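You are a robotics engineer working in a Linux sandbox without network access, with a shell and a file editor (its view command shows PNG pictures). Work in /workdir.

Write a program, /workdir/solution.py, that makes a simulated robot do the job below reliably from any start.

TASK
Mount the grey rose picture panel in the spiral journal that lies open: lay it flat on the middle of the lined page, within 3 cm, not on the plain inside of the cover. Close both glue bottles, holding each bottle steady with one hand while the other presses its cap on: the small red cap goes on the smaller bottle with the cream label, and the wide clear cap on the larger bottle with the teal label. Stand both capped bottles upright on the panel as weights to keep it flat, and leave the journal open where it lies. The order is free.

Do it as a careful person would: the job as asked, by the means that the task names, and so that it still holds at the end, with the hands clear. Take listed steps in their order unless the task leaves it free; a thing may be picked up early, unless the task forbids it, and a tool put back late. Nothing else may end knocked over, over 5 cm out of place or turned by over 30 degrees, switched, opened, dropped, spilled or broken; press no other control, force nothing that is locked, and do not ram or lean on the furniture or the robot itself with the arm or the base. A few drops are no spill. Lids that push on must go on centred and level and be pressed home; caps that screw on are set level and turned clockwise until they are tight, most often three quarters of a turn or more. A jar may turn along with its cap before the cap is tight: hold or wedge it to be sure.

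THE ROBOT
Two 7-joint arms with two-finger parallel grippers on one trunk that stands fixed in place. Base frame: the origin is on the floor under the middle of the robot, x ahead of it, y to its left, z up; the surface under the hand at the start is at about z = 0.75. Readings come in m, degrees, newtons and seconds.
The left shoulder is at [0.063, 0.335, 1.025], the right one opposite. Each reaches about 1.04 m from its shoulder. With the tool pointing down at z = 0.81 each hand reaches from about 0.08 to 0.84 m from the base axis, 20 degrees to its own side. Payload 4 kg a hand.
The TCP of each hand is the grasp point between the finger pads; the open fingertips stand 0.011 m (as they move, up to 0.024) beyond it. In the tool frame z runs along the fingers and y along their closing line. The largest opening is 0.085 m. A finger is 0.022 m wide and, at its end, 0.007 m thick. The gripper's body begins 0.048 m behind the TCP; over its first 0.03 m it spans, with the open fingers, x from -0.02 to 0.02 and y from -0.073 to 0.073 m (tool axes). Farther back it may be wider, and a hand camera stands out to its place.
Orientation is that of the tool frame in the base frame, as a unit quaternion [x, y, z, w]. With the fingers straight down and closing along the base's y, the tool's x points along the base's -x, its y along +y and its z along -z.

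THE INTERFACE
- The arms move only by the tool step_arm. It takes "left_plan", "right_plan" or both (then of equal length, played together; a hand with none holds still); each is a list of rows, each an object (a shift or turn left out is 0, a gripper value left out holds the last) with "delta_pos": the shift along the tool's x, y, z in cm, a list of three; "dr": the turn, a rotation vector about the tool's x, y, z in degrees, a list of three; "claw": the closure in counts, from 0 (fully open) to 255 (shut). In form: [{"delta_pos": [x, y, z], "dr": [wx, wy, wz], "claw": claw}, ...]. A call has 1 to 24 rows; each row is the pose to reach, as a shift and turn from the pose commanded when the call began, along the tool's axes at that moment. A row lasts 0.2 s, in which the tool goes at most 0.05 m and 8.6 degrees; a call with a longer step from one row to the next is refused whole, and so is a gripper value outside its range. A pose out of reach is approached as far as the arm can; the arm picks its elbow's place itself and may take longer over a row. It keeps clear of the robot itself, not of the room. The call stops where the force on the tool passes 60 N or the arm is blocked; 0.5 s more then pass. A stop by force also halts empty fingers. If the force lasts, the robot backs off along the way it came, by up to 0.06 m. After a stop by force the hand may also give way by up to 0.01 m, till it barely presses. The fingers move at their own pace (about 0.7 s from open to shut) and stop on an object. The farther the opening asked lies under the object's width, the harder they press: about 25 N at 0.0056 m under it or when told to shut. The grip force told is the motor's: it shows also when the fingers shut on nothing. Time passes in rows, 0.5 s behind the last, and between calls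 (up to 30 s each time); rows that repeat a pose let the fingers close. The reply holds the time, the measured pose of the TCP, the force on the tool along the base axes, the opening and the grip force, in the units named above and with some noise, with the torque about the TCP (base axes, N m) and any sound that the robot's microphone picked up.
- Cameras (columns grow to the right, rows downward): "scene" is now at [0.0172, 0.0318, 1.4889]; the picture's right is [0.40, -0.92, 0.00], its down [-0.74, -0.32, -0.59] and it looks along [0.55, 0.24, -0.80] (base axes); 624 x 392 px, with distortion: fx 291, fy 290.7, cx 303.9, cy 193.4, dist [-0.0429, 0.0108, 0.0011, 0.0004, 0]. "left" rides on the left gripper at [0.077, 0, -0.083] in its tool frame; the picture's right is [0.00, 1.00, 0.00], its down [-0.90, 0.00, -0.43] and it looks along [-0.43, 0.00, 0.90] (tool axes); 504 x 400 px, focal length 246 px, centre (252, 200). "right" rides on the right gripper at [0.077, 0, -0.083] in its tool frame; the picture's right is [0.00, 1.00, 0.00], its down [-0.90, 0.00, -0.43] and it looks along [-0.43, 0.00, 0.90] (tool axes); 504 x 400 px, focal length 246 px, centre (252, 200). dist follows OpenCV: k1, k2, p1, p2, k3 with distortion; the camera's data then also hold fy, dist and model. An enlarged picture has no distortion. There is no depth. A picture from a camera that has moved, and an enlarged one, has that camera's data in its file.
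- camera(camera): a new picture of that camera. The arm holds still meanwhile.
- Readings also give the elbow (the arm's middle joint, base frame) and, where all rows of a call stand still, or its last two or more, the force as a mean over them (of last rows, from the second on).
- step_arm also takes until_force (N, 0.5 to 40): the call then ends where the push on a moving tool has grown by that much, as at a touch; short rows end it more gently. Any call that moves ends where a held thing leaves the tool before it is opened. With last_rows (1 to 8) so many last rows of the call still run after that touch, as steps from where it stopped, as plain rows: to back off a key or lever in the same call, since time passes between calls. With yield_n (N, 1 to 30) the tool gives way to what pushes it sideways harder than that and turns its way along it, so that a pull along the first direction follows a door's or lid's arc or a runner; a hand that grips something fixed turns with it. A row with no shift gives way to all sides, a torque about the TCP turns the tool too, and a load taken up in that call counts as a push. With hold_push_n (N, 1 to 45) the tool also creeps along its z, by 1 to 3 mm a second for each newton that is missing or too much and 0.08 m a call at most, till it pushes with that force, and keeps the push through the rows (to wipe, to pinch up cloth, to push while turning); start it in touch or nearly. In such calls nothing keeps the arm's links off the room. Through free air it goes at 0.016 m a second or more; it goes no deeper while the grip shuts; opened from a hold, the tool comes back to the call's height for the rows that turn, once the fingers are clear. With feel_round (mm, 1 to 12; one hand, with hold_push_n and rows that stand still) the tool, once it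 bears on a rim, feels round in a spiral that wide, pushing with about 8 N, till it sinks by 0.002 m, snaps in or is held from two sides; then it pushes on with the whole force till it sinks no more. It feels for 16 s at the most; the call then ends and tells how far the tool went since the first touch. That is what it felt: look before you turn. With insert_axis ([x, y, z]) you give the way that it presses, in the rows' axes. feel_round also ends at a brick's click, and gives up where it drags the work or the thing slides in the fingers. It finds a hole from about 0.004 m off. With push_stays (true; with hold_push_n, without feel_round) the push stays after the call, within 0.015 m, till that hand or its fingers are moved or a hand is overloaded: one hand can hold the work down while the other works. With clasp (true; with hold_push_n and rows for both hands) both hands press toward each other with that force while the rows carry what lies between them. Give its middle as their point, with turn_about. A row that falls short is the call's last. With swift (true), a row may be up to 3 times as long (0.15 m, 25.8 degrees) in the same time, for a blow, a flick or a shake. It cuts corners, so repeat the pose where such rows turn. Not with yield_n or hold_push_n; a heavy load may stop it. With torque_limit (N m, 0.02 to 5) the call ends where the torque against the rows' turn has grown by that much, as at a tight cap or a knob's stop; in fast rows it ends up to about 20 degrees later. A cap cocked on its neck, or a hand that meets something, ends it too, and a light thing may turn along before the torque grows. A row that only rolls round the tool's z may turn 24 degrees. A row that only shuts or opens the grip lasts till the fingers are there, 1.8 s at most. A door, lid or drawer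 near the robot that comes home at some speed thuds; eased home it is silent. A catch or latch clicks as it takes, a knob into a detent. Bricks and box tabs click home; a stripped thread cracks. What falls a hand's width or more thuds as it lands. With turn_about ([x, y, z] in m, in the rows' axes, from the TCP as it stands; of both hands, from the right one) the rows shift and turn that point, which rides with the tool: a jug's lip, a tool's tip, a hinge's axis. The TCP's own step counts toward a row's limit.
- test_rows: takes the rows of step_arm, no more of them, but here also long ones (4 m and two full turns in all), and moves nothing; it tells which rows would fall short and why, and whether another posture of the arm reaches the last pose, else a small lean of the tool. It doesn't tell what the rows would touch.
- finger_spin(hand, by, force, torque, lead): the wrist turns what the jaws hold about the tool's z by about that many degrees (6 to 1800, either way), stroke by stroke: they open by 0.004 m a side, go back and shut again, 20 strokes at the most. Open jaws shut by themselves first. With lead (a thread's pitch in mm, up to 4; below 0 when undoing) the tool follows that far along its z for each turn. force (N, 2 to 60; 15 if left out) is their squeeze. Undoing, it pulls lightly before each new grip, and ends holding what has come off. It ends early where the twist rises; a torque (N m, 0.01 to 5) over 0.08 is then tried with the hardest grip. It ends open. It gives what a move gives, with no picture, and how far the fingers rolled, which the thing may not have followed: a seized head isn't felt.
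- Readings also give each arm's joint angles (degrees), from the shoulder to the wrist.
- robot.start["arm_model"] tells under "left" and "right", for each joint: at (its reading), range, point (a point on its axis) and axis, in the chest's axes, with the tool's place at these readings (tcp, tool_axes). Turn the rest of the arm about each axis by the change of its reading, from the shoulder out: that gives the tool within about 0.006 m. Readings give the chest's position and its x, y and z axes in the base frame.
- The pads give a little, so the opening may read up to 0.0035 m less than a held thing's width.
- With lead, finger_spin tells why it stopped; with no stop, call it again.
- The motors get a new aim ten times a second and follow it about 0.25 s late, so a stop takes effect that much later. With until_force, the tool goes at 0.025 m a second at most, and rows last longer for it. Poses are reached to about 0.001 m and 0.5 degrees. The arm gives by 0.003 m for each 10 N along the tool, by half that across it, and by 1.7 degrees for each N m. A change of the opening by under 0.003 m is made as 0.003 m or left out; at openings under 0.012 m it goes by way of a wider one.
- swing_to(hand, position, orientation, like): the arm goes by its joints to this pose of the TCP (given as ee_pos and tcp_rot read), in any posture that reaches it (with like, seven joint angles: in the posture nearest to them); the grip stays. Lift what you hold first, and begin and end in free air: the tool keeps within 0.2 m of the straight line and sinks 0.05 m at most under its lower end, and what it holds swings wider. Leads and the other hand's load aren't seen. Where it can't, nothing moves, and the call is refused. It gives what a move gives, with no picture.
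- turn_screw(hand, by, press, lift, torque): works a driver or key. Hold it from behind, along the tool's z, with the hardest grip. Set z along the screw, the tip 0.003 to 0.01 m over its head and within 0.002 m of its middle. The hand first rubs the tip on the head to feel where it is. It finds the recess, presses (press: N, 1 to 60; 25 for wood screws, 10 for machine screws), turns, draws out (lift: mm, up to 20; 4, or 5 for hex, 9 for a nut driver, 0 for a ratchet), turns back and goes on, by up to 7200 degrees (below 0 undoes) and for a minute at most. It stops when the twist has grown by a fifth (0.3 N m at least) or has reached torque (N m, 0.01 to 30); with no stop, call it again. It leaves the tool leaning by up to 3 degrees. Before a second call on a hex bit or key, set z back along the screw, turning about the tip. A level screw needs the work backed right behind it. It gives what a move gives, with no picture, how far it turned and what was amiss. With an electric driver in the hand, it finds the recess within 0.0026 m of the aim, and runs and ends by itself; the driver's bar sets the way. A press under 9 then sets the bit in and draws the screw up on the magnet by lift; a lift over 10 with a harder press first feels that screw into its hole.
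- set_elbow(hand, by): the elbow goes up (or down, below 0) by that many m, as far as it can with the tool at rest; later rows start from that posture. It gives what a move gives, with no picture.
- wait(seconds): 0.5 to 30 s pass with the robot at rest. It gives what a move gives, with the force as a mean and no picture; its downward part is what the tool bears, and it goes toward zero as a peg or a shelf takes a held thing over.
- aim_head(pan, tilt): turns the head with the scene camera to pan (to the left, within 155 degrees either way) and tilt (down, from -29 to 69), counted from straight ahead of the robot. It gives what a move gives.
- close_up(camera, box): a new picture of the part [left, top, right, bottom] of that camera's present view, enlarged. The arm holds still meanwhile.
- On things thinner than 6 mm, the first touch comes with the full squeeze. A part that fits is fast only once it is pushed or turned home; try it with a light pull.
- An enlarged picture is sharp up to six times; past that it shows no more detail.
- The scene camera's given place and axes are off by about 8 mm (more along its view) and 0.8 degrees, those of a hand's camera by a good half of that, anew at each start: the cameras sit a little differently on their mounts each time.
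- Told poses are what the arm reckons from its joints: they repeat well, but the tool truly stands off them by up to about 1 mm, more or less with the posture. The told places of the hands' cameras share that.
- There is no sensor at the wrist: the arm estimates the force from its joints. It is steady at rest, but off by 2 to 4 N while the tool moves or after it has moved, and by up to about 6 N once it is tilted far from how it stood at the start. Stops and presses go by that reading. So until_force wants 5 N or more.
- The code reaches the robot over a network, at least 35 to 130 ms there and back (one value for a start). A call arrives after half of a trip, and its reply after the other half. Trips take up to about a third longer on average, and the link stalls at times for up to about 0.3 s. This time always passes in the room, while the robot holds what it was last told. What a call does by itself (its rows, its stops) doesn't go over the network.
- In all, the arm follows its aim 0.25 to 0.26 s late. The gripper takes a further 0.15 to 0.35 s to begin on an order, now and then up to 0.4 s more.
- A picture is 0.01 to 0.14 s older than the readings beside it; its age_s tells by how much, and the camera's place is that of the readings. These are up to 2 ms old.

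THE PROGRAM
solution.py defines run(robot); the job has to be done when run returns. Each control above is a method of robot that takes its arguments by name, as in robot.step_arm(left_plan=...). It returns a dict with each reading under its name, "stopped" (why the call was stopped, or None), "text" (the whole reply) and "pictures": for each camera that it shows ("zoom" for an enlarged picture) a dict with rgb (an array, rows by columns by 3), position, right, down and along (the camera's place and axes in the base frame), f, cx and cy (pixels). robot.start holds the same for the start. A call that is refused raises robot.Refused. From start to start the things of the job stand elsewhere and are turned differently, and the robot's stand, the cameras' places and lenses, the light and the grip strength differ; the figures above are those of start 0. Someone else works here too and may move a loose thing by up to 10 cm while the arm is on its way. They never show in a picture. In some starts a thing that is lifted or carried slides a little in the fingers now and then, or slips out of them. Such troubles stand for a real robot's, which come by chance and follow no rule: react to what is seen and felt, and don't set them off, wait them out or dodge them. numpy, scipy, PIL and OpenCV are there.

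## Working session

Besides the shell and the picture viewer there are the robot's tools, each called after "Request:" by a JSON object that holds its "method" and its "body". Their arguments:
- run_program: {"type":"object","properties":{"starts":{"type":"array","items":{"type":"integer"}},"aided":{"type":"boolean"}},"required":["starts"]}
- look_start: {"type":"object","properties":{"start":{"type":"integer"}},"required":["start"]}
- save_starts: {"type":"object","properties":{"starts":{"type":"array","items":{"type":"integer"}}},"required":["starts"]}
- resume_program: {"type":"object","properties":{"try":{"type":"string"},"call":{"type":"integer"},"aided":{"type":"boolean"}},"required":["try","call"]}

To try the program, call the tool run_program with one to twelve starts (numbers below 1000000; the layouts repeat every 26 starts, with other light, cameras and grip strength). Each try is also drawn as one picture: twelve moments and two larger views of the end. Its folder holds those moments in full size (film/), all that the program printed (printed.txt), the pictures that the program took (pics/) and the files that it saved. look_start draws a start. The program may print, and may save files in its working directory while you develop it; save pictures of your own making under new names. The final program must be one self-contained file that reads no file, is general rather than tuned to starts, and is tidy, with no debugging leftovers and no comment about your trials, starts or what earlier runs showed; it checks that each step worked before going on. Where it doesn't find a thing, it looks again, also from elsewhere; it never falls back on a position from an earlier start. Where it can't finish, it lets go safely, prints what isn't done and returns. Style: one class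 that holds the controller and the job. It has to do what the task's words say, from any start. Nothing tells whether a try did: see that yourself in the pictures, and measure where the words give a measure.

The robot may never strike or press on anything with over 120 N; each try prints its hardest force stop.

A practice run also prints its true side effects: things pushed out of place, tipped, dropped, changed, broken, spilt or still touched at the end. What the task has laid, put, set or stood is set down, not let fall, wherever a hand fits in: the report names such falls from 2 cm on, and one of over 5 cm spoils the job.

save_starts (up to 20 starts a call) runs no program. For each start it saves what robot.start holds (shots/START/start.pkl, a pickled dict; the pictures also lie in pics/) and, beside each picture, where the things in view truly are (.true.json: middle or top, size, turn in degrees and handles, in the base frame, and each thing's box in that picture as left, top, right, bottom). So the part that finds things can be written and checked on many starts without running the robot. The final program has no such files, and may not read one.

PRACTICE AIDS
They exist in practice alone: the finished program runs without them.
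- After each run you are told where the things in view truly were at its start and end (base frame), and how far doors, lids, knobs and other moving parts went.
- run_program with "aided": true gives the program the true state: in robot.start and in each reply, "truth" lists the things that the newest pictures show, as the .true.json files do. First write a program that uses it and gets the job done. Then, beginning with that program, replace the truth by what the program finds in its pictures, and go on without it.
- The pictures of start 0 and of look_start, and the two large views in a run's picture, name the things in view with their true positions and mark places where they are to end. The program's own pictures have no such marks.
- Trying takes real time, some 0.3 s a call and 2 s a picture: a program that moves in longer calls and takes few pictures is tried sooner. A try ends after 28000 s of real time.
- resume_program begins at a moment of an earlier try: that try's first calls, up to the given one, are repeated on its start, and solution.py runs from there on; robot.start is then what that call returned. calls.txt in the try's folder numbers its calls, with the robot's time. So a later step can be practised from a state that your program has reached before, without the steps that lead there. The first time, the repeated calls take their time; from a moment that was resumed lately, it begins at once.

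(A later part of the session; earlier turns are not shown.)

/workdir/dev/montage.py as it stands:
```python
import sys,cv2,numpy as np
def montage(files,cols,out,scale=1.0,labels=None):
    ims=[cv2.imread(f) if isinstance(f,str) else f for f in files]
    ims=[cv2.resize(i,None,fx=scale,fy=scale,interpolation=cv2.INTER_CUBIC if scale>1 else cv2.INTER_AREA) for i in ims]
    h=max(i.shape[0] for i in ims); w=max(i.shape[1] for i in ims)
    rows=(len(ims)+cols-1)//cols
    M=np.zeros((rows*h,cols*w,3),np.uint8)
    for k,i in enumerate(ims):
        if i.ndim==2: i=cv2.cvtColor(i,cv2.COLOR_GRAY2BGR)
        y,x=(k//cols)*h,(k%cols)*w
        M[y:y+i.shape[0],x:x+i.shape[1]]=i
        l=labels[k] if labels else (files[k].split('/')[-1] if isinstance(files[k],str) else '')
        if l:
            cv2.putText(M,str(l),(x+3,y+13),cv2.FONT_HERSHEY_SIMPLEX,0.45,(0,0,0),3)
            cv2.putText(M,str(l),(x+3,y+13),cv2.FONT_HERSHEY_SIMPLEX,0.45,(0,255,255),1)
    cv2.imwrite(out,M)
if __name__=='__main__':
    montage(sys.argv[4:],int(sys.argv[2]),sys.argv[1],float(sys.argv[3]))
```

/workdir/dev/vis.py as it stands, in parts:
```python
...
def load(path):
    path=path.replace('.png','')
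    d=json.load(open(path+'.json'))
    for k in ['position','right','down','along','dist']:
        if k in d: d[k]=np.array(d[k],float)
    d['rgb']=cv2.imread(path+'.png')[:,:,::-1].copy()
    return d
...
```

View /workdir/v/a.png

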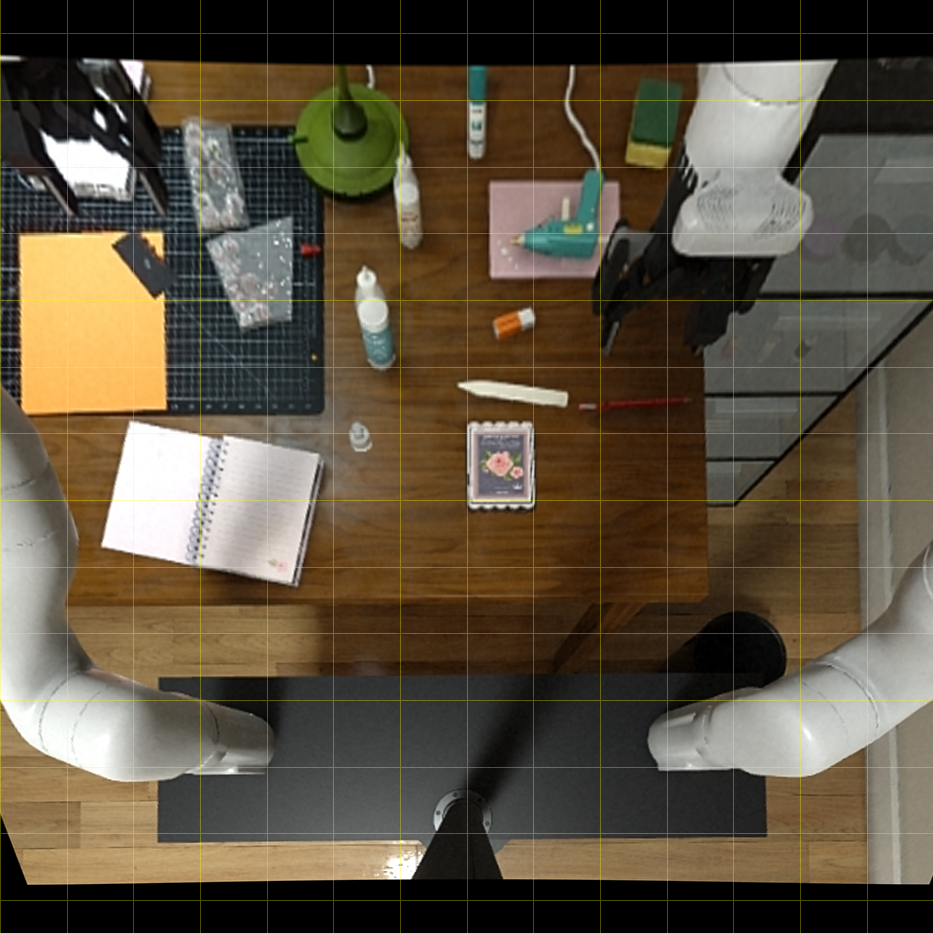

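View /workdir/v/b.png

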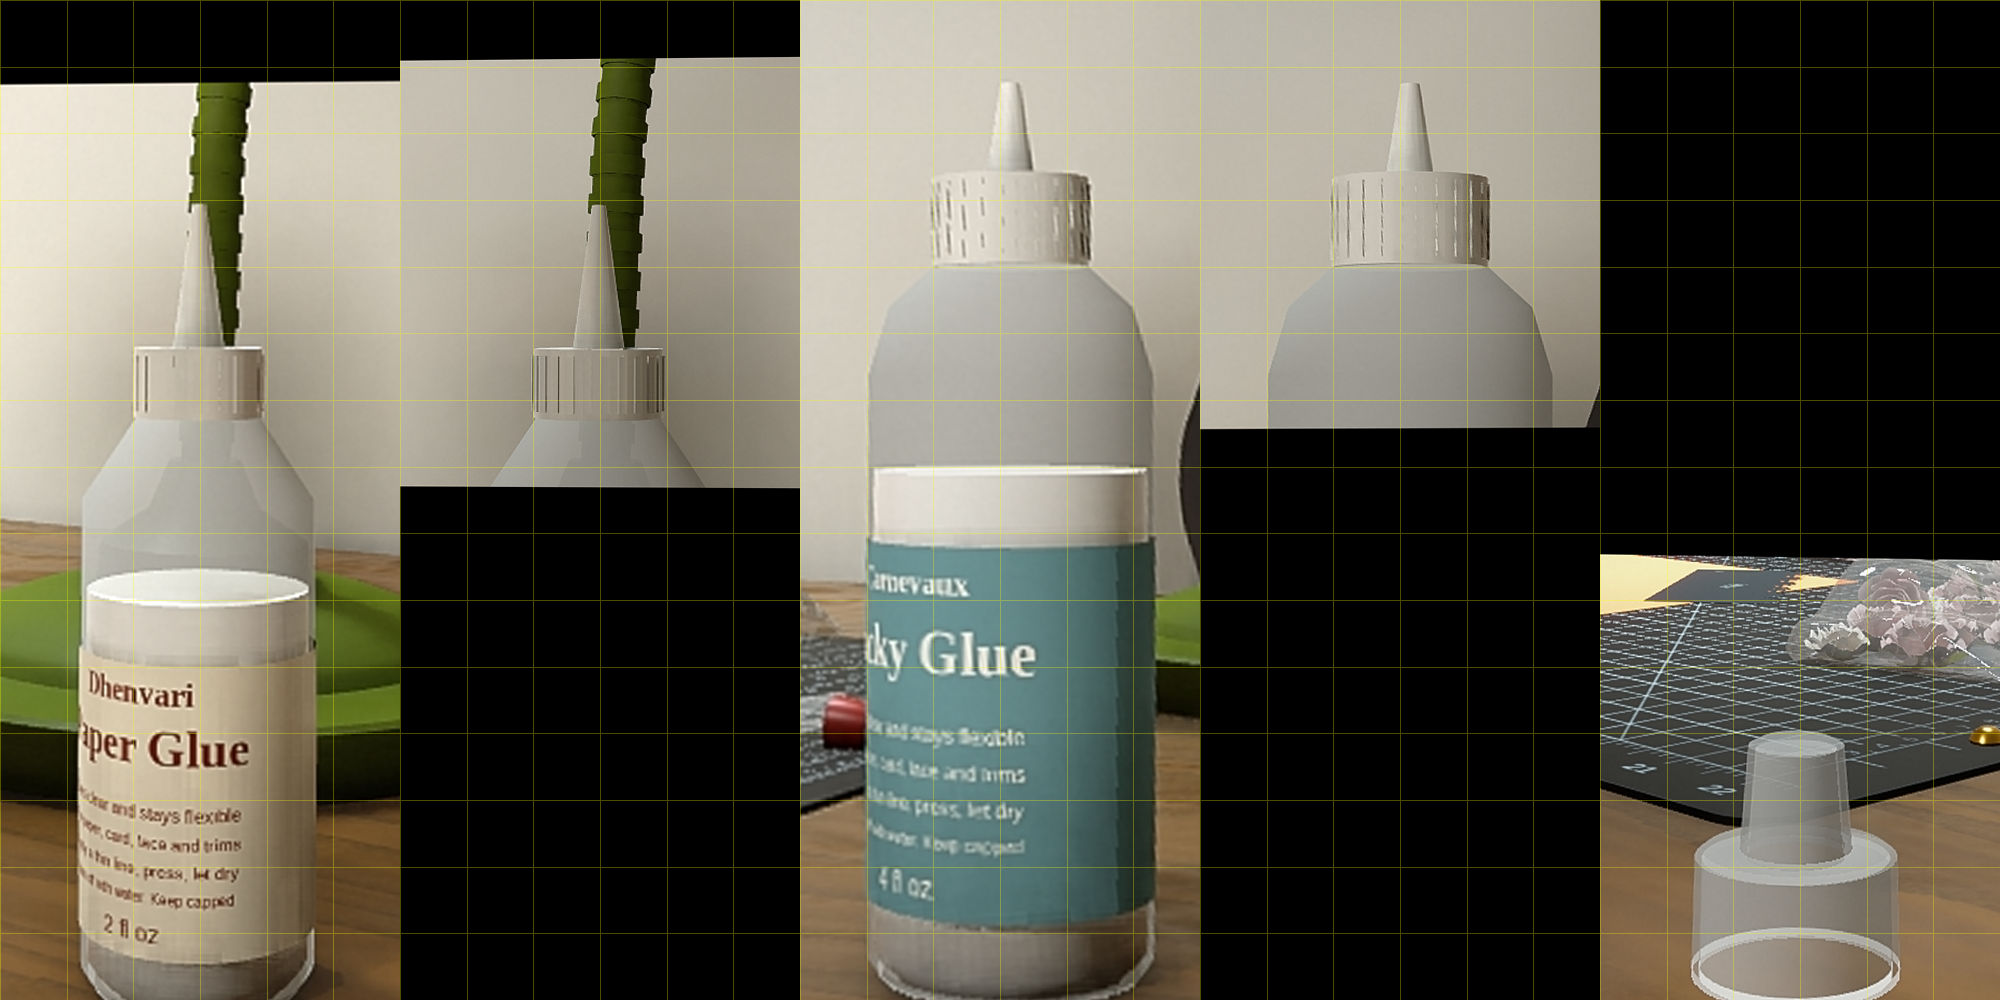

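```bash
cd /workdir; cat > dev/base1.py <<'E'
import numpy as np, cv2, pickle, time
from scipy.spatial.transform import Rotation as Rot
np.set_printoptions(precision=4,suppress=True,linewidth=200)
UP=np.array([0,0,1.0])
class X:
    def __init__(s,robot):
        s.robot=robot; s.state=robot.start; s.model=robot.start.get('arm_model'); s.truth={}
        s.keep(robot.start)
    def keep(s,r):
        for t in r.get('truth') or []: s.truth[t['name']]=t
    def call(s,name,**kw):
        r=getattr(s.robot,name)(**kw)
        if 'left_ee_pos' in r: s.state=r
        s.keep(r)
        extra=[l for l in r['text'].split('\n') if not l.startswith(('time','left_','right_','chest','head pan','left joints','right joints'))]
        if extra and name not in('camera','close_up'): print('   >>',name,' | '.join(extra)[:700])
        return r
    @staticmethod
    def tool(az,tilt,roll=0):
        """fingers lean by tilt from straight down toward azimuth az; camera on the upper side at roll 0"""
        return Rot.from_euler('ZYZ',[az,180-tilt,180+roll],degrees=True).as_matrix()
    def pose(s,h):
        return np.array(s.state[h+'_ee_pos']),Rot.from_quat(s.state[h+'_tcp_rot']).as_matrix()
    def fk(s,h,q):
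        m=s.model[h]; R=np.eye(3); t=np.array([0,0,1.0248]); pts=[];axs=[]
        for a,c,d in zip(m['axis'],m['point'],np.radians(np.array(q)-m['at'])):
            a=np.array(a);c=np.array(c)
            pts.append(R@c+t);axs.append(R@a)
            Q=cv2.Rodrigues(a*d)[0]
            t=t+R@(c-Q@c);R=R@Q
        return R@np.array(m['tcp'])+t,R@np.array(m['tool_axes']).T,np.array(pts),np.array(axs)
    def ik(s,h,p,R,q0):
        lim=np.array(s.model[h]['range']);lo,hi=lim[:,0]+6,lim[:,1]-6
        q=np.array(q0,float); pref=np.array([0,40,0,90,0,40,0.]); w=np.array([1,1,1.5,0,1,0.5,0.6])
        for it in range(80):
            p1,R1,pts,axs=s.fk(h,q)
            e=np.r_[p-p1,0.3*cv2.Rodrigues(R@R1.T)[0].ravel()]
            J=np.vstack([np.cross(axs,p1-pts).T,0.3*axs.T])
            Ji=J.T@np.linalg.inv(J@J.T+1e-4*np.eye(6))
            d=np.degrees(Ji@e)+(0.15 if it<60 else 0)*(np.eye(7)-np.linalg.pinv(J)@J)@(w*(pref-q))
            q=np.clip(q+d*min(1,20/max(np.abs(d).max(),1e-9)),lo,hi)
        return q,np.linalg.norm(e),np.sum(w*(q-pref)**2),pts
    def posture(s,h,p,R):
        best=None; p=np.array(p,float)
        for q0 in [[0,40,0,90,0,40,0],[0,40,0,90,70,50,-90],[0,40,0,90,-70,50,90],[0,40,0,90,0,-30,0],[0,40,0,90,70,50,90],[0,40,0,90,-70,50,-90],[0,40,0,90,70,-50,-90],[0,40,0,90,-70,-50,90]]:
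            q,e,c,pts=s.ik(h,p,R,q0)
            if e<0.002 and (best is None or c<best[1]): best=(q,c,pts)
        return best
    def swing(s,h,p,R):
        b=s.posture(h,p,R)
        kw={'like':[float(v) for v in b[0]]} if b else {}
        s.call('swing_to',hand=h,position=[float(v) for v in p],orientation=list(Rot.from_matrix(R).as_quat()),**kw)
        s.report('swing',h,p,R)
    def report(s,what,h,p,R):
        p1,R1=s.pose(h)
        print(what,h,p1,'err',np.round(1000*(p1-p),1),round(Rot.from_matrix(R1.T@R).magnitude()*57.3,2),s.state['stopped'],'F',s.state[h+'_ft_force'],'gap',s.state[h+'_finger_gap'],s.state[h+'_gripper_force'],'q',np.round(s.state[h+'_joint angles']).astype(int),'t',s.state['time'])
    def rows(s,h,p,R,step=0.04,turn=8,claw=None):
        p0,R0=s.pose(h)
        d=R0.T@(np.array(p)-p0); w=Rot.from_matrix(R0.T@R).as_rotvec(degrees=True)
        n=int(max(1,np.ceil(np.linalg.norm(d)/step),np.ceil(np.linalg.norm(w)/turn)))
        rows=[]
        for k in range(1,n+1):
            r={'delta_pos':list(100*d*k/n),'dr':list(w*k/n)}
            if claw is not None: r['claw']=claw
            rows.append(r)
        return rows
    def move(s,h,p,R=None,step=0.04,turn=8,claw=None,**kw):
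        if R is None: R=s.pose(h)[1]
        p=np.array(p,float)
        for _ in range(6):
            rows=s.rows(h,p,R,step,turn,claw)
            s.call('step_arm',**{h+'_plan':rows[:24]},**kw)
            if len(rows)<=24 or s.state['stopped']: break
        s.report('move',h,p,R)
    def shift(s,h,d,**kw): s.move(h,s.pose(h)[0]+np.array(d),**kw)
    def grip(s,h,claw):
        s.call('step_arm',**{h+'_plan':[{'claw':claw}]})
        s.report('grip %d'%claw,h,*s.pose(h))
    def pic(s,c):
        return s.call('camera',camera=c)['pictures'][c]
    def project(s,pic,P):
        d=np.array(P)-pic['position']; z=d@pic['along']
        return np.array([pic['cx']+pic['f']*(d@pic['right'])/z,pic['cy']+pic['f']*(d@pic['down'])/z])
    def view(s,c):
        if c=='scene': return s.scene
        p,R=s.pose(c)
        return {'position':p+R@[0.0767,0,-0.083],'right':R@[0,1,0],'down':R@[-0.903,0,-0.43],'along':R@[-0.43,0,0.903],'f':245.7,'cx':252,'cy':200}
    def zoom(s,c,P,size):
        pic=s.view(c); u,v=s.project(pic,P)
        half=max(42,size/2*pic['f']/np.linalg.norm(np.array(P)-pic['position']))
        W,H=(624,392) if c=='scene' else (504,400)
        u=np.clip(u,half,W-half);v=np.clip(v,half*H/W,H-half*H/W)
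        box=[int(max(0,u-half)),int(max(0,v-half*H/W)),int(min(W,u+half)),int(min(H,v+half*H/W))]
        return s.call('close_up',camera=c,box=box)['pictures']['zoom']
    def head(s,pan,tilt):
        s.call('aim_head',pan=pan,tilt=tilt); s.scene=s.pic('scene')
    def tr(s,n):
        t=s.truth.get(n); print('   TRUTH',n,t and {k:t[k] for k in t if k in('centre','yaw','tilt','foot_top_z','size')})
E
cat > dev/t_ik.py <<'E'
import sys; sys.path.insert(0,'dev')
from base1 import *
class R: start=pickle.load(open('shots/0/start.pkl','rb'))
x=X(R)
print(x.fk('left',[-36.9, 57.8, -50.9, 105.9, -50.5, -15.7, -83.4])[:2])
for h,p,a in [('right',[0.4,-0.39,0.75],(90,90,90)),('right',[0.4,-0.39,0.75],(90,90,-90)),('right',[0.4,-0.49,0.75],(90,90,90)),('right',[0.4,-0.49,0.75],(90,90,-90)),('right',[0.4,0.25,0.8],(78,55,90)),('right',[0.4,0.25,0.8],(78,55,-90)),('right',[0.45,0.25,0.83],(78,70,0)),('right',[0.906,0.086,0.8],(26,70,0)),('right',[0.387,-0.024,0.8],(80,70,0)),('right',[0.55,0.05,0.8],(60,70,0)),('left',[0.55,0.05,0.86],(-80,90,0)),('left',[0.853,0.178,0.778],(13,18,90)),('left',[0.853,0.178,0.778],(13,18,-90)),('right',[0.4,-0.1,0.78],(0,0,0))]:
    t=time.time();Rm=x.tool(*a);b=x.posture(h,p,Rm)
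    print(h,p,a,'camside',np.round(Rm[:,0],2),b and (np.round(b[0]),b[2][3]),round(time.time()-t,2))
E
python3 dev/t_ik.py
```

```text
(array([0.6999, 0.2801, 0.831 ]), array([[-0.6437,  0.4221,  0.6383],
       [ 0.2966,  0.9065, -0.3004],
       [-0.7054, -0.0041, -0.7088]]))
right [0.4, -0.39, 0.75] (90, 90, 90) camside [ 1. -0.  0.] (array([-57.,  88., -15.,  78., -32.,  93.,  70.]), array([ 0.2851, -0.6851,  1.0423])) 0.11
right [0.4, -0.39, 0.75] (90, 90, -90) camside [-1.  0. -0.] (array([-44.,  86.,   6.,  79., -47., 105., -97.]), array([ 0.3589, -0.6249,  1.0527])) 0.1
right [0.4, -0.49, 0.75] (90, 90, 90) camside [ 1. -0.  0.] (array([-60.,  92., -14.,  59., -30., 109.,  64.]), array([ 0.2624, -0.6988,  1.0141])) 0.1
right [0.4, -0.49, 0.75] (90, 90, -90) camside [-1.  0. -0.] None 0.1
right [0.4, 0.25, 0.8] (78, 55, 90) camside [ 0.98 -0.21  0.  ] (array([ 22.,  64., -42., 107.,   3., -26., -44.]), array([ 0.4105, -0.1948,  1.2145])) 0.1
right [0.4, 0.25, 0.8] (78, 55, -90) camside [-0.98  0.21 -0.  ] (array([ 44.,  54.,  -7., 108.,  36., -36.,  83.]), array([ 0.3082, -0.098 ,  1.2731])) 0.1
right [0.45, 0.25, 0.83] (78, 70, 0) camside [0.07 0.33 0.94] (array([ 26.,  63., -24., 105.,  39., -46.,   9.]), array([ 0.3997, -0.1735,  1.2177])) 0.1
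right [0.906, 0.086, 0.8] (26, 70, 0) camside [0.31 0.15 0.94] (array([ 25.,  78.,  -2.,  52.,  -2., -20.,   4.]), array([ 0.4351, -0.1589,  1.1089])) 0.1
right [0.387, -0.024, 0.8] (80, 70, 0) camside [0.06 0.34 0.94] (array([-13.,  69., -21., 134.,  68., -55.,  28.]), array([ 0.4393, -0.4266,  1.1794])) 0.1
right [0.55, 0.05, 0.8] (60, 70, 0) camside [0.17 0.3  0.94] (array([  7.,  65., -17., 118.,  39., -61.,  14.]), array([ 0.4372, -0.288 ,  1.2066])) 0.1
left [0.55, 0.05, 0.86] (-80, 90, 0) camside [0. 0. 1.] (array([ -7.,  70.,  -5., 102.,  86., -85.,  -7.]), array([0.4515, 0.3819, 1.1701])) 0.11
left [0.853, 0.178, 0.778] (13, 18, 90) camside [ 0.22 -0.97  0.  ] (array([14., 77.,  0., 21.,  9., 66., 61.]), array([0.4595, 0.2372, 1.1188])) 0.11
left [0.853, 0.178, 0.778] (13, 18, -90) camside [-0.22  0.97 -0.  ] (array([  15.,   77.,    9.,   22.,   -1.,   65., -117.]), array([0.4571, 0.2274, 1.119 ])) 0.11
right [0.4, -0.1, 0.78] (0, 0, 0) camside [1. 0. 0.] (array([ 34.,  37.,  -0., 113.,   0.,  30., -34.]), array([ 0.2731, -0.1943,  1.3613])) 0.11
```

```bash
cd /workdir; cat dev/base1.py > solution.py; cat >> solution.py <<'E'
def run(robot):
    x=X(robot); P='rose picture panel'; h='right'
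    x.swing('left',[0.5,0.45,1.05],x.tool(0,20))
    x.head(-15,58)
    c=np.array(x.truth[P]['centre'])
    R=x.tool(0,0,90)
    x.swing(h,[c[0],c[1]+0.015,0.92],R)
    x.move(h,[c[0],c[1]+0.015,0.79],R,claw=110)
    x.pic(h)
    x.shift(h,[0,0,-0.03],until_force=5,step=0.004)
    x.call('wait',seconds=0.5); x.report('w',h,*x.pose(h))
    p=x.pose(h)[0]
    x.move(h,[0.38,-0.2,p[2]],step=0.012,hold_push_n=7)
    x.pic(h);x.tr(P)
    p=x.pose(h)[0]
    x.move(h,[0.38,-0.36+0.015+0.015,p[2]],step=0.012,hold_push_n=7)
    x.pic(h);x.tr(P)
    x.shift(h,[0,0,0.12]);x.pic(h);x.tr(P)
    c=np.array(x.truth[P]['centre'])
    x.swing(h,[c[0],c[1]-0.15,0.85],x.tool(85,90,90))
    x.move(h,[c[0],c[1]-0.09,0.7505],x.tool(85,90,90),claw=150)
    x.pic(h); x.zoom('scene',x.pose(h)[0],0.4)
    x.move(h,[c[0],c[1]-0.053-0.002,0.7505],step=0.01)
    x.pic(h);x.zoom('scene',x.pose(h)[0],0.2)
    x.grip(h,255)
    x.pic(h);x.tr(P)
    x.shift(h,[0,0,0.05],step=0.01)
    x.pic(h);x.tr(P)
    x.move(h,[0.38,-0.1,0.9],x.tool(78,60,90),step=0.02,turn=4)
    x.head(25,58);x.tr(P)
    x.move('left',[0.62,0.12,0.95],x.tool(-120,60,0))
    x.pic('left');x.zoom('left',[0.38,-0.15,0.92],0.3)
    x.move('left',[0.6,0.45,1.05],x.tool(0,20))
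    # far edge onto the page
    Rp=x.tool(78,55,90); n=np.array([0.208,0.978,0]); far=np.array([0.41,0.302,0.7665])+0.053*n
    tcp=far-0.108*Rp[:,2]
    x.move(h,tcp+[0,0,0.05],Rp,step=0.02,turn=4)
    x.move(h,tcp+[0,0,0.002],Rp,step=0.01,turn=4)
    x.zoom('scene',far,0.3);x.pic(h);x.tr(P)
    x.grip(h,200)
    x.zoom('scene',far,0.3);x.pic(h);x.tr(P)
    tip=np.array([0.41,0.302,0.7665])-0.04*n+[0,0,0.003]
    down=-Rp[:,1]*np.sign(Rp[2,1])
    x.move(h,tip-0.024*Rp[:,2]-down*(0.01+0.007),step=0.005)
    x.zoom('scene',far,0.3);x.pic(h);x.tr(P)
    x.shift(h,-0.03*n,step=0.004)
    x.zoom('scene',far,0.3);x.pic(h);x.tr(P)
    x.shift(h,-0.05*n+[0,0,0.1])
    x.zoom('scene',far,0.3);x.tr(P)
E
```

```text
(no output)
```

Request:
{"method": "run_program", "body": {"starts": [0], "aided": true}}

```text
start 0: the program ran to its end; ended at 83 s after 47 calls; force stops 4, the hardest at 78 N; side effects: none; picture: runs/004_start0/film.png
truly, at the start (base frame, m): rose picture panel middle [0.479, -0.063, 0.751], turned -90.0 degrees; first chipboard page of the brown journal middle [0.41, 0.302, 0.765], turned to -0.0 degrees (shut 0.0, open 180.0); paper glue bottle middle [0.842, 0.072, 0.806], turned -89.0 degrees; tacky glue bottle middle [0.653, 0.118, 0.815], turned -111.0 degrees; second chipboard page of the brown journal middle [0.411, 0.302, 0.762], turned to -0.0 degrees (shut 0.0, open 180.0); third chipboard page of the brown journal middle [0.411, 0.302, 0.76], turned to -0.0 degrees (shut 0.0, open 180.0); fourth chipboard page of the brown journal middle [0.41, 0.302, 0.758], turned to -0.0 degrees (shut 0.0, open 180.0); fifth chipboard page of the brown journal middle [0.411, 0.302, 0.756], turned to -0.0 degrees (shut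 0.0, open 180.0); sixth chipboard page of the brown journal middle [0.411, 0.302, 0.753], turned to -0.0 degrees (shut 0.0, open 180.0); brown spiral journal middle [0.412, 0.31, 0.761], turned -102.0 degrees; brown journal cover middle [0.442, 0.451, 0.751], turned to 180.0 degrees (shut 0.0, open 180.0); ivory paper rosebud middle [0.706, 0.324, 0.757], turned -12.0 degrees; clear glue cap middle [0.52, 0.15, 0.767], turned -90.0 degrees; small pale pink paper rose middle [0.716, 0.299, 0.759], turned 89.0 degrees; small pale pink paper rose middle [0.728, 0.328, 0.759], turned -120.0 degrees; bone folder middle [0.595, -0.083, 0.752], turned 82.0 degrees
truly, at the end (base frame, m): rose picture panel middle [0.42, -0.285, 0.751], turned -90.0 degrees; first chipboard page of the brown journal middle [0.41, 0.302, 0.765], turned to -0.0 degrees (shut 0.0, open 180.0); paper glue bottle middle [0.842, 0.072, 0.806], turned -89.0 degrees; tacky glue bottle middle [0.653, 0.118, 0.815], turned -111.0 degrees; pencil middle [0.575, -0.27, 0.754], turned -87.0 degrees; card sheet middle [0.709, 0.561, 0.752], its own corners [[0.567, 0.668, 0.752], [0.572, 0.448, 0.752], [0.852, 0.454, 0.752], [0.847, 0.674, 0.752]], 100% lying open; brown journal cover middle [0.442, 0.451, 0.751], turned to 180.0 degrees (shut 0.0, open 180.0); small pale pink paper rose middle [0.728, 0.328, 0.759], turned -120.0 degrees; small pale pink paper rose middle [0.747, 0.338, 0.764], turned 119.0 degrees; small pale pink paper rose middle [0.716, 0.299, 0.759], turned 89.0 degrees; medium pale pink paper rose middle [0.76, 0.316, 0.76], turned -117.0 degrees; craft mat middle [0.792, 0.509, 0.751], turned -90.0 degrees; lace border strip middle [0.802, 0.48, 0.753], its own corners [[0.829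, 0.534, 0.753], [0.744, 0.467, 0.753], [0.776, 0.427, 0.753], [0.86, 0.494, 0.753]], 100% lying open; small pale pink paper rose middle [0.75, 0.288, 0.759], turned 96.0 degrees; bag of pale pink roses middle [0.777, 0.308, 0.758]; second chipboard page of the brown journal middle [0.411, 0.302, 0.762], turned to -0.0 degrees (shut 0.0, open 180.0)
truly, parts that move: first chipboard page of the brown journal turns from 0 (shut) to 180 (open) degrees: -0 at the start, -0 to -0 on the way, -0 at the end; second chipboard page of the brown journal turns from 0 (shut) to 180 (open) degrees: -0 at the start, -0 to -0 on the way, -0 at the end; third chipboard page of the brown journal turns from 0 (shut) to 180 (open) degrees: -0 at the start, -0 to -0 on the way, -0 at the end; fourth chipboard page of the brown journal turns from 0 (shut) to 180 (open) degrees: -0 at the start, -0 to -0 on the way, -0 at the end; fifth chipboard page of the brown journal turns from 0 (shut) to 180 (open) degrees: -0 at the start, -0 to -0 on the way, -0 at the end; sixth chipboard page of the brown journal turns from 0 (shut) to 180 (open) degrees: -0 at the start, -0 to -0 on the way, -0 at the end; brown journal cover turns from 0 (shut) to 180 (open) degrees: 180 at the start, 180 to 180 on the way, 180 at the end
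gs are from after the stop); the commanded pose is now the measured one F [-5.6, -14.1, 20.4] gap 0.0756 0.0 q [-55  65 -16 108 -45  54  75] t 69.3
   >> step_arm stops so far: 4, the hardest at 78 N | stopped in row 6 (right hand): the force on the tool passed its limit at 70 N (the readings are from after the stop); the commanded pose is now the measured one
move right [ 0.4305 -0.3549  0.7438] err [  27.9 -622.2  -86.6] 4.14 stopped in row 6 (right hand): the force on the tool passed its limit at 70 N (the readings are from after the stop); the commanded pose is now the measured one F [-3.1, -7.0, 10.9] gap 0.0736 0.0 q [-54  62 -17 113 -48  46  77] t 71.0
   TRUTH rose picture panel {'centre': [0.42, -0.285, 0.751], 'size': [0.106, 0.14, 0.001], 'yaw': -90.0, 'tilt': 0, 'foot_top_z': [0.75, 0.751]}
   >> step_arm stops so far: 4, the hardest at 78 N
grip 200 right [ 0.4311 -0.3541  0.7406] err [0. 0. 0.] 0.0 None F [-2.0, -6.1, 1.0] gap 0.0688 4.7 q [-55  63 -18 113 -49  46  77] t 76.7
   TRUTH rose picture panel {'centre': [0.42, -0.286, 0.751], 'size': [0.106, 0.14, 0.001], 'yaw': -90.0, 'tilt': 0, 'foot_top_z': [0.75, 0.751]}
   >> step_arm stops so far: 5, the hardest at 78 N | stopped in row 10 (right hand): the force on the tool passed its limit at 64 N (the readings are from after the stop); the commanded pose is now the measured one
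move right [ 0.4301 -0.3567  0.7455] err [  30.5 -609.9  -51.7] 3.14 stopped in row 10 (right hand): the force on the tool passed its limit at 64 N (the readings are from after the stop); the commanded pose is now the measured one F [-7.9, -12.7, 21.3] gap 0.0744 0.0 q [-55  61 -18 115 -50  43  77] t 79.4
   TRUTH rose picture panel {'centre': [0.42, -0.285, 0.751], 'size': [0.106, 0.14, 0.001], 'yaw': -90.0, 'tilt': 0, 'foot_top_z': [0.75, 0.751]}
   >> step_arm stops so far: 5, the hardest at 78 N
move right [ 0.4263 -0.3817  0.741 ] err [ 2.4  4.3 -4.5] 0.48 None F [-1.1, -0.6, 1.0] gap 0.0728 0.7 q [-56  61 -16 112 -47  46  76] t 81.7
   TRUTH rose picture panel {'centre': [0.42, -0.285, 0.751], 'size': [0.106, 0.14, 0.001], 'yaw': -90.0, 'tilt': 0, 'foot_top_z': [0.75, 0.751]}
   >> step_arm stops so far: 5, the hardest at 78 N
move right [ 0.4143 -0.4303  0.8411] err [-1.6  0.3  0.1] 0.34 None F [-1.3, -0.8, 0.4] gap 0.0724 0.0 q [-60  48 -13 109 -40  62  66] t 83.1
   TRUTH rose picture panel {'centre': [0.42, -0.285, 0.751], 'size': [0.106, 0.14, 0.001], 'yaw': -90.0, 'tilt': 0, 'foot_top_z': [0.75, 0.751]}
```

```bash
cd /workdir; D=$(ls -d runs/* | tail -1); echo $D; cut -c1-250 $D/printed.txt; python3 dev/montage.py v/a.png 5 0.75 $(ls $D/pics/*.png | grep -v 000_ )
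```

```text
runs/004_start0
swing left [0.5    0.45   1.0495] err [ 0.   0.  -0.5] 0.33 None F [-1.0, 0.3, 1.2] gap 0.0853 0.1 q [-15   8   6 101 -10  53  25] t 9.9
swing right [ 0.4792 -0.0481  0.9201] err [ 0.2 -0.1  0.1] 0.16 None F [0.6, -2.2, 0.6] gap 0.0853 0.1 q [  39   33    8   86   -5   62 -119] t 25.4
move right [ 0.4793 -0.048   0.7895] err [ 0.3  0.  -0.5] 0.11 None F [-0.3, 0.6, 2.2] gap 0.0484 0.1 q [  38   44    8   94   -7   43 -118] t 26.7
   >> step_arm stopped in row 7 (right hand): the force on the tool changed by as much as was asked; the commanded pose now lies on the row's line, as far along as the tool got
move right [ 0.479  -0.0481  0.7726] err [-0.3 -0.1 13.1] 0.0 stopped in row 7 (right hand): the force on the tool changed by as much as was asked; the commanded pose now lies on the row's line, as far along as the tool got F [0.0, -0.9, 1.2] gap 0.0
w right [ 0.479  -0.0481  0.7726] err [0. 0. 0.] 0.0 None F [0.0, -0.9, 1.0] gap 0.0484 0.0 q [  38   45    7   94   -8   41 -117] t 29.6
move right [ 0.3809 -0.1992  0.7723] err [ 0.9  0.8 -0.3] 0.5 None F [2.0, 1.8, 6.0] gap 0.0488 0.8 q [  26   34    5  126   -8   20 -104] t 33.4
   TRUTH rose picture panel {'centre': [0.423, -0.178, 0.751], 'size': [0.106, 0.14, 0.001], 'yaw': -92.0, 'tilt': 0, 'foot_top_z': [0.75, 0.751]}
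move right [ 0.378  -0.3309  0.7721] err [-2.  -0.9 -0.2] 0.28 None F [0.5, 2.2, 5.8] gap 0.0484 0.9 q [  1  32   2 131  -4  17 -85] t 36.2
   TRUTH rose picture panel {'centre': [0.42, -0.285, 0.751], 'size': [0.106, 0.14, 0.001], 'yaw': -90.0, 'tilt': 0, 'foot_top_z': [0.75, 0.751]}
move right [ 0.3786 -0.3307  0.8904] err [ 0.6  0.2 -1.7] 0.16 None F [-0.8, -0.9, -0.5] gap 0.048 0.0 q [  5  14   6 123  -2  42 -87] t 37.6
   TRUTH rose picture panel {'centre': [0.42, -0.285, 0.751], 'size': [0.106, 0.14, 0.001], 'yaw': -90.0, 'tilt': 0, 'foot_top_z': [0.75, 0.751]}
swing right [ 0.4196 -0.4344  0.8503] err [-0.4  0.6  0.3] 0.13 None F [-2.0, -0.9, 1.3] gap 0.048 0.1 q [-60  76 -15  82 -38  99  64] t 46.1
move right [ 0.4211 -0.3771  0.7492] err [ 1.1 -2.1 -1.3] 0.18 None F [-0.3, -4.8, 3.1] gap 0.042 0.0 q [-56  87 -14  81 -38  90  72] t 47.3
move right [ 0.4221 -0.3588  0.7543] err [  2.1 -18.8   3.8] 1.8 None F [-0.7, -37.2, 15.4] gap 0.06 4.6 q [-55  85 -15  86 -39  85  73] t 48.7
grip 255 right [ 0.4221 -0.3577  0.7551] err [0. 0. 0.] 0.0 None F [-0.7, -36.7, 19.0] gap 0.0633 4.0 q [-55  85 -15  87 -39  85  73] t 54.4
   TRUTH rose picture panel {'centre': [0.42, -0.285, 0.751], 'size': [0.106, 0.14, 0.001], 'yaw': -90.0, 'tilt': 0, 'foot_top_z': [0.75, 0.751]}
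   >> step_arm stops so far: 1 | stopped in row 6 (right hand): the arm was blocked (hand on something outside); the commanded pose is now the measured one
move right [ 0.4235 -0.3555  0.7615] err [  1.4   2.2 -43.6] 4.11 stopped in row 6 (right hand): the arm was blocked (hand on something outside); the commanded pose is now the measured one F [-0.9, -6.5, -1.9] gap 0.0672 3.5 q [-56  81 -16  91 -40  8
   TRUTH rose picture panel {'centre': [0.42, -0.285, 0.751], 'size': [0.106, 0.14, 0.001], 'yaw': -90.0, 'tilt': 0, 'foot_top_z': [0.75, 0.751]}
   >> step_arm stops so far: 2, the hardest at 72 N | stopped in row 5 (right hand): the force on the tool passed its limit at 72 N (the readings are from after the stop); the commanded pose is now the measured one
move right [ 0.4266 -0.3602  0.7567] err [  46.6 -260.2 -143.3] 9.64 stopped in row 5 (right hand): the force on the tool passed its limit at 72 N (the readings are from after the stop); the commanded pose is now the measured one F [-1.3, -12.5, 3.2]
   >> aim_head stops so far: 2, the hardest at 72 N
   TRUTH rose picture panel {'centre': [0.42, -0.285, 0.751], 'size': [0.106, 0.14, 0.001], 'yaw': -90.0, 'tilt': 0, 'foot_top_z': [0.75, 0.751]}
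   >> step_arm stops so far: 2, the hardest at 72 N
move left [0.6203 0.1199 0.9496] err [ 0.3 -0.1 -0.4] 0.16 None F [0.1, 2.9, -1.1] gap 0.0853 0.2 q [ -8  70 -25  36 -30 103 113] t 64.1
   >> step_arm stops so far: 2, the hardest at 72 N
move left [0.6001 0.4496 1.0497] err [ 0.1 -0.4 -0.3] 0.4 None F [-0.3, 0.8, 2.6] gap 0.0853 0.0 q [ -7  20  13  85 -13  57  24] t 68.0
   >> step_arm stops so far: 3, the hardest at 78 N | stopped in row 5 (right hand): the force on the tool passed its limit at 78 N (the readings are from after the stop); the commanded pose is now the measured one
move right [ 0.4284 -0.3583  0.7509] err [  25.8 -625.6 -127.5] 6.07 stopped in row 5 (right hand): the force on the tool passed its limit at 78 N (the readings are from after the stop); the commanded pose is now the measured one F [-5.6, -14.1, 20.4
   >> step_arm stops so far: 4, the hardest at 78 N | stopped in row 6 (right hand): the force on the tool passed its limit at 70 N (the readings are from after the stop); the commanded pose is now the measured one
move right [ 0.4305 -0.3549  0.7438] err [  27.9 -622.2  -86.6] 4.14 stopped in row 6 (right hand): the force on the tool passed its limit at 70 N (the readings are from after the stop); the commanded pose is now the measured one F [-3.1, -7.0, 10.9]
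   TRUTH rose picture panel {'centre': [0.42, -0.285, 0.751], 'size': [0.106, 0.14, 0.001], 'yaw': -90.0, 'tilt': 0, 'foot_top_z': [0.75, 0.751]}
   >> step_arm stops so far: 4, the hardest at 78 N
grip 200 right [ 0.4311 -0.3541  0.7406] err [0. 0. 0.] 0.0 None F [-2.0, -6.1, 1.0] gap 0.0688 4.7 q [-55  63 -18 113 -49  46  77] t 76.7
   TRUTH rose picture panel {'centre': [0.42, -0.286, 0.751], 'size': [0.106, 0.14, 0.001], 'yaw': -90.0, 'tilt': 0, 'foot_top_z': [0.75, 0.751]}
   >> step_arm stops so far: 5, the hardest at 78 N | stopped in row 10 (right hand): the force on the tool passed its limit at 64 N (the readings are from after the stop); the commanded pose is now the measured one
move right [ 0.4301 -0.3567  0.7455] err [  30.5 -609.9  -51.7] 3.14 stopped in row 10 (right hand): the force on the tool passed its limit at 64 N (the readings are from after the stop); the commanded pose is now the measured one F [-7.9, -12.7, 21.
   TRUTH rose picture panel {'centre': [0.42, -0.285, 0.751], 'size': [0.106, 0.14, 0.001], 'yaw': -90.0, 'tilt': 0, 'foot_top_z': [0.75, 0.751]}
   >> step_arm stops so far: 5, the hardest at 78 N
move right [ 0.4263 -0.3817  0.741 ] err [ 2.4  4.3 -4.5] 0.48 None F [-1.1, -0.6, 1.0] gap 0.0728 0.7 q [-56  61 -16 112 -47  46  76] t 81.7
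   TRUTH rose picture panel {'centre': [0.42, -0.285, 0.751], 'size': [0.106, 0.14, 0.001], 'yaw': -90.0, 'tilt': 0, 'foot_top_z': [0.75, 0.751]}
   >> step_arm stops so far: 5, the hardest at 78 N
move right [ 0.4143 -0.4303  0.8411] err [-1.6  0.3  0.1] 0.34 None F [-1.3, -0.8, 0.4] gap 0.0724 0.0 q [-60  48 -13 109 -40  62  66] t 83.1
   TRUTH rose picture panel {'centre': [0.42, -0.285, 0.751], 'size': [0.106, 0.14, 0.001], 'yaw': -90.0, 'tilt': 0, 'foot_top_z': [0.75, 0.751]}
```

View /workdir/v/a.png

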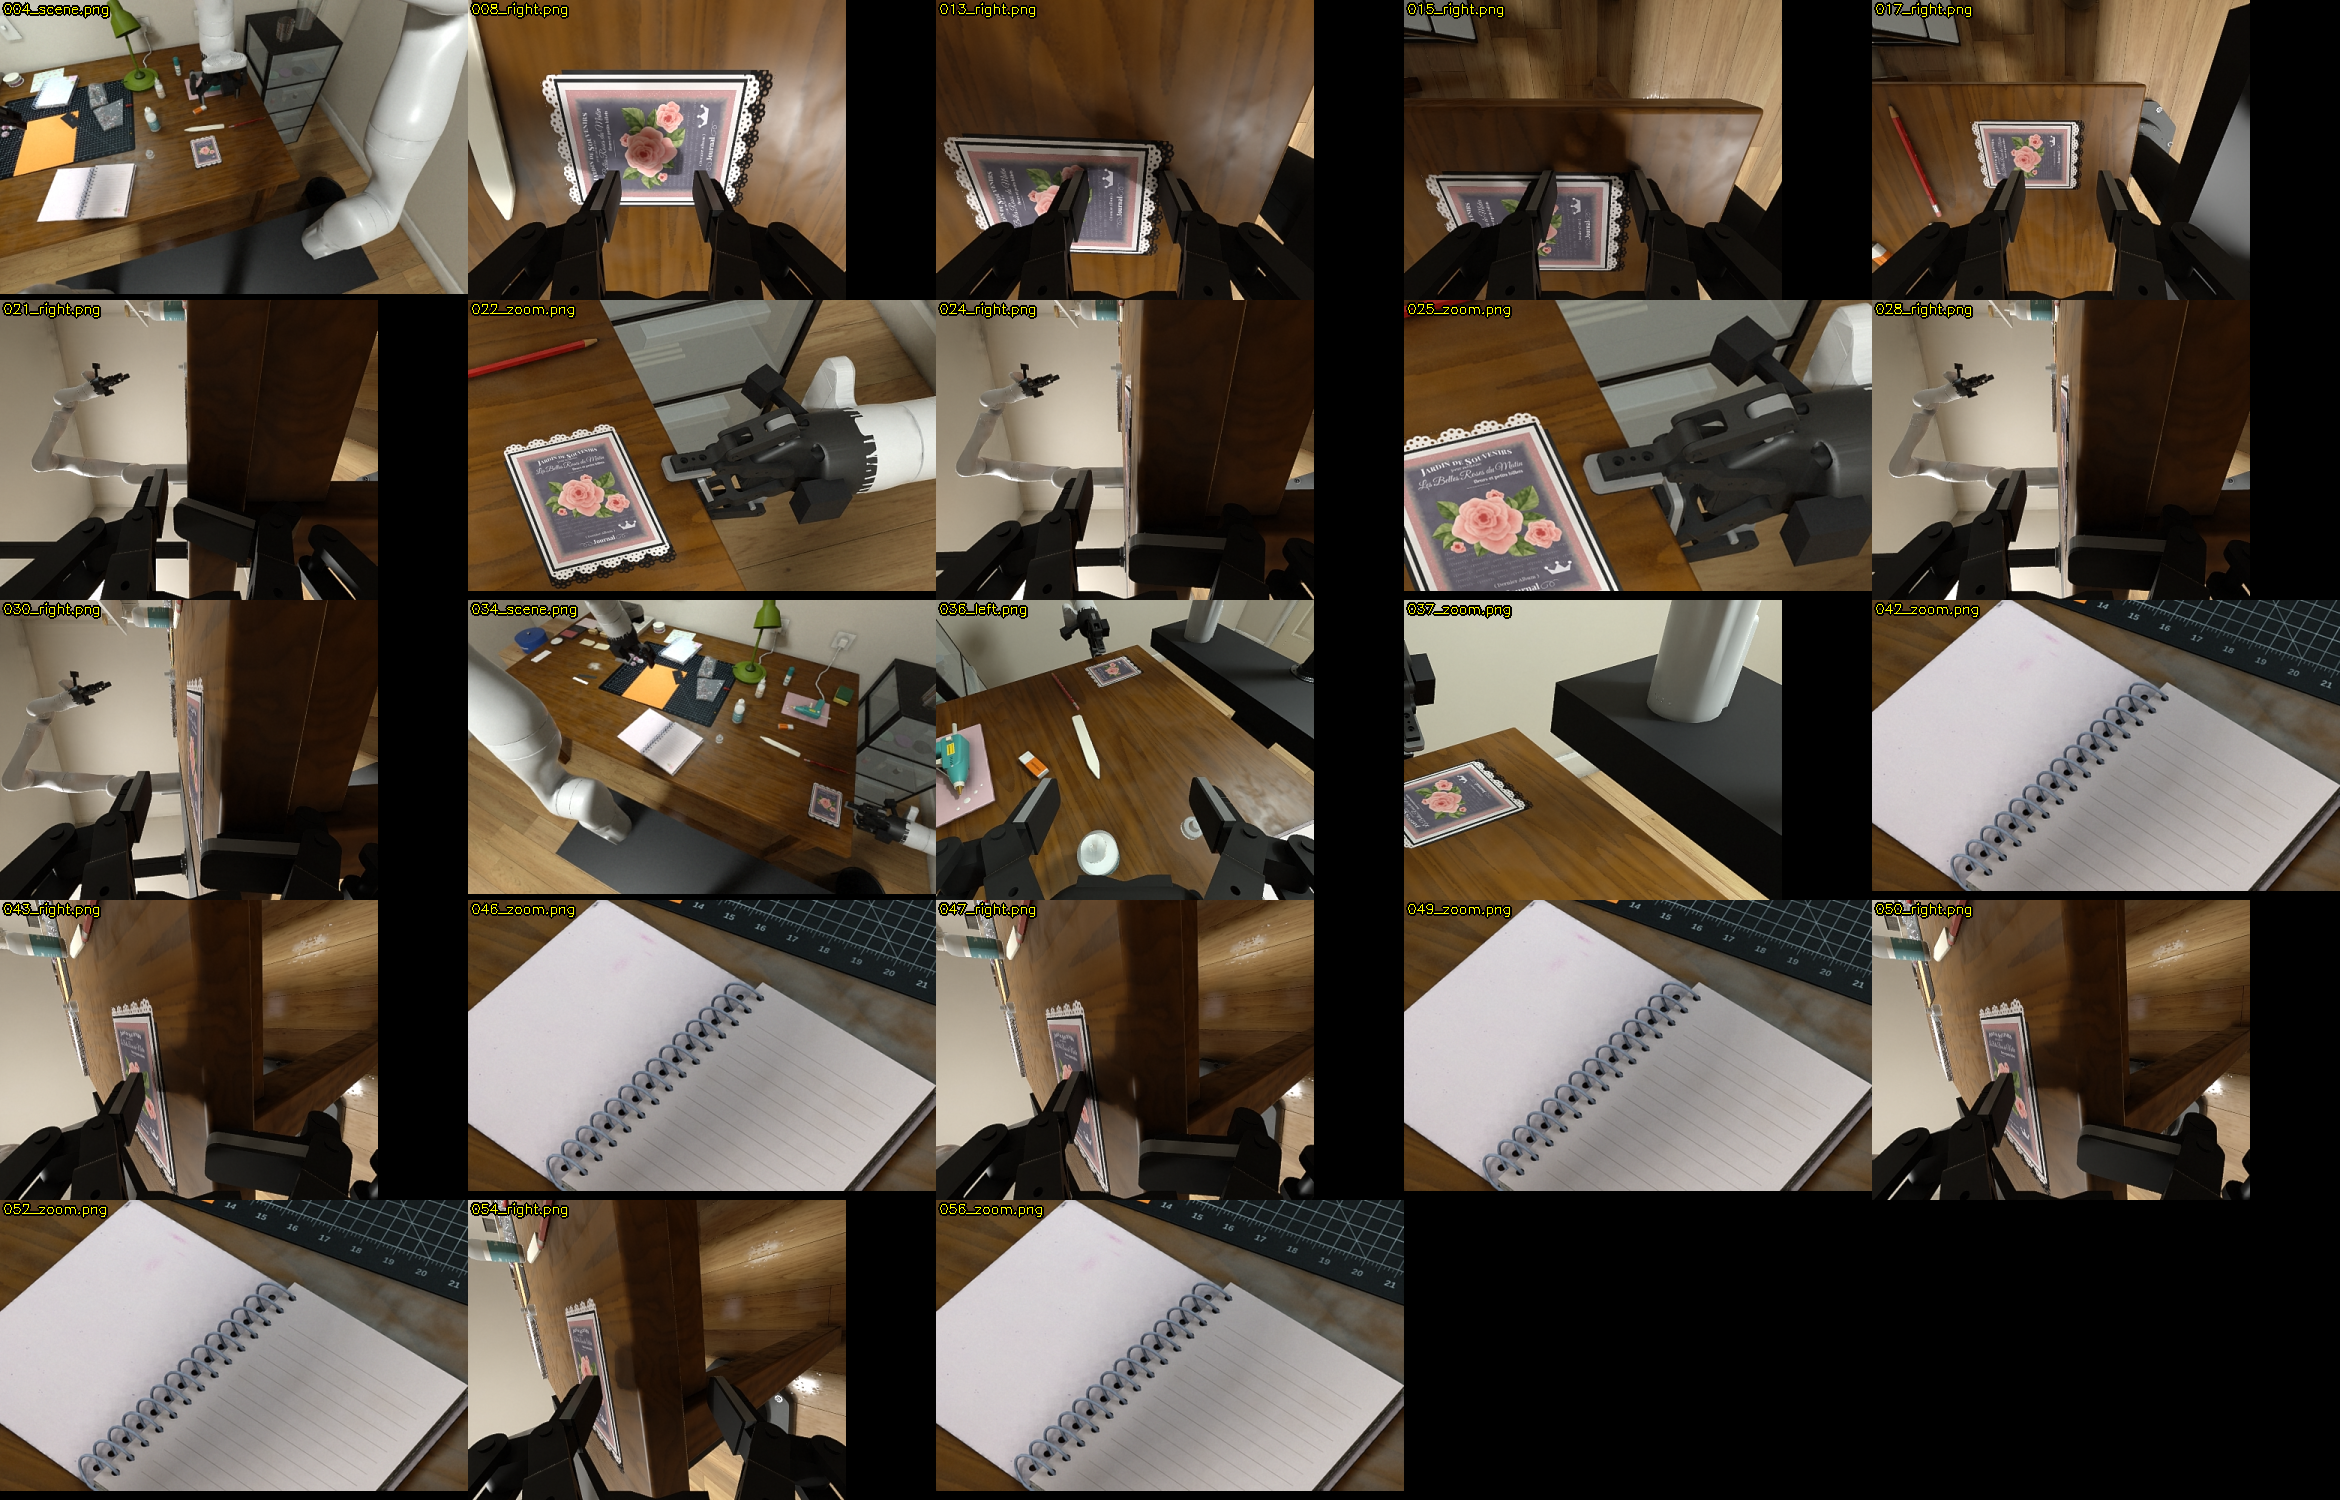

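```bash
cd /workdir; python3 - <<'E'
s=open('dev/base1.py').read()
s=s.replace("""        s.report('move',h,p,R)
""","""        s.report('move',h,p,R)
        if s.state['stopped'] and not('until_force' in kw and 'as was asked' in s.state['stopped']): raise Abort(s.state['stopped'])
""").replace("class X:","class Abort(Exception): pass\nclass X:").replace("s.state['stopped'],'F'","(s.state['stopped'] or '')[:0],'F'").replace("[:700]","[:400]")
s+='''
    def still(s,h,n,**kw):
        s.call('step_arm',**{h+'_plan':[{}]*n},**kw); s.report('still',h,*s.pose(h))
def run(robot):
    x=X(robot)
    try: job(x)
    except Abort as e: print('ABORT',e)
'''
open('dev/base1.py','w').write(s)
import pickle
E
python3 - <<'E'
import pickle
d=pickle.load(open('/workdir/shots/0/start.pkl','rb'))
s=open('/workdir/dev/base1.py').read()
s=s.replace("s.model=robot.start.get('arm_model')","s.model=robot.start.get('arm_model') or MODEL").replace("UP=np.array","MODEL=%r\nUP=np.array"%d['arm_model'])
open('/workdir/dev/base1.py','w').write(s)
E
grep -n . runs/004_start0/calls.txt | head -12
cat dev/base1.py > solution.py; cat >> solution.py <<'E'
def job(x):
    P='rose picture panel'; h='right'
    print(x.robot.start.keys())
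    x.still(h,5,hold_push_n=7)
    for F,d,st in [(7,[-0.04,-0.04],0.012),(12,[-0.03,-0.05],0.012),(12,[-0.03,-0.05],0.004),(18,[0,-0.06],0.012)]:
        x.still(h,4,hold_push_n=F)
        x.shift(h,d+[0],step=st,hold_push_n=F)
        x.pic(h);x.tr(P)
    c=np.array(x.truth[P]['centre'])
    x.shift(h,[0,-0.345-c[1],0],step=0.01,hold_push_n=12)
    x.shift(h,[0,0,0.12]);x.pic(h);x.tr(P)
    c=np.array(x.truth[P]['centre'])
    x.head(-30,60)
    x.move(h,[c[0],c[1]-0.15,0.85],x.tool(85,90,90))
    x.move(h,[c[0],c[1]-0.10,0.7505],x.tool(85,90,90),claw=170)
    x.move(h,[c[0],c[1]-0.053-0.005,0.7505],step=0.01,until_force=8)
    x.pic(h);x.zoom('scene',x.pose(h)[0],0.2)
    x.grip(h,255)
    x.pic(h);x.tr(P)
    x.shift(h,[0,0,0.05],step=0.01)
    x.pic(h);x.tr(P)
E
```

```text
1:1 9.9 s swing_to
2:2 11.4 s aim_head
3:3 11.5 s camera
4:4 25.4 s swing_to
5:5 26.7 s step_arm
6:6 26.8 s camera
7:7 28.6 s step_arm
8:8 29.6 s wait
9:9 33.4 s step_arm
10:10 33.5 s camera
11:11 36.2 s step_arm
12:12 36.3 s camera
```

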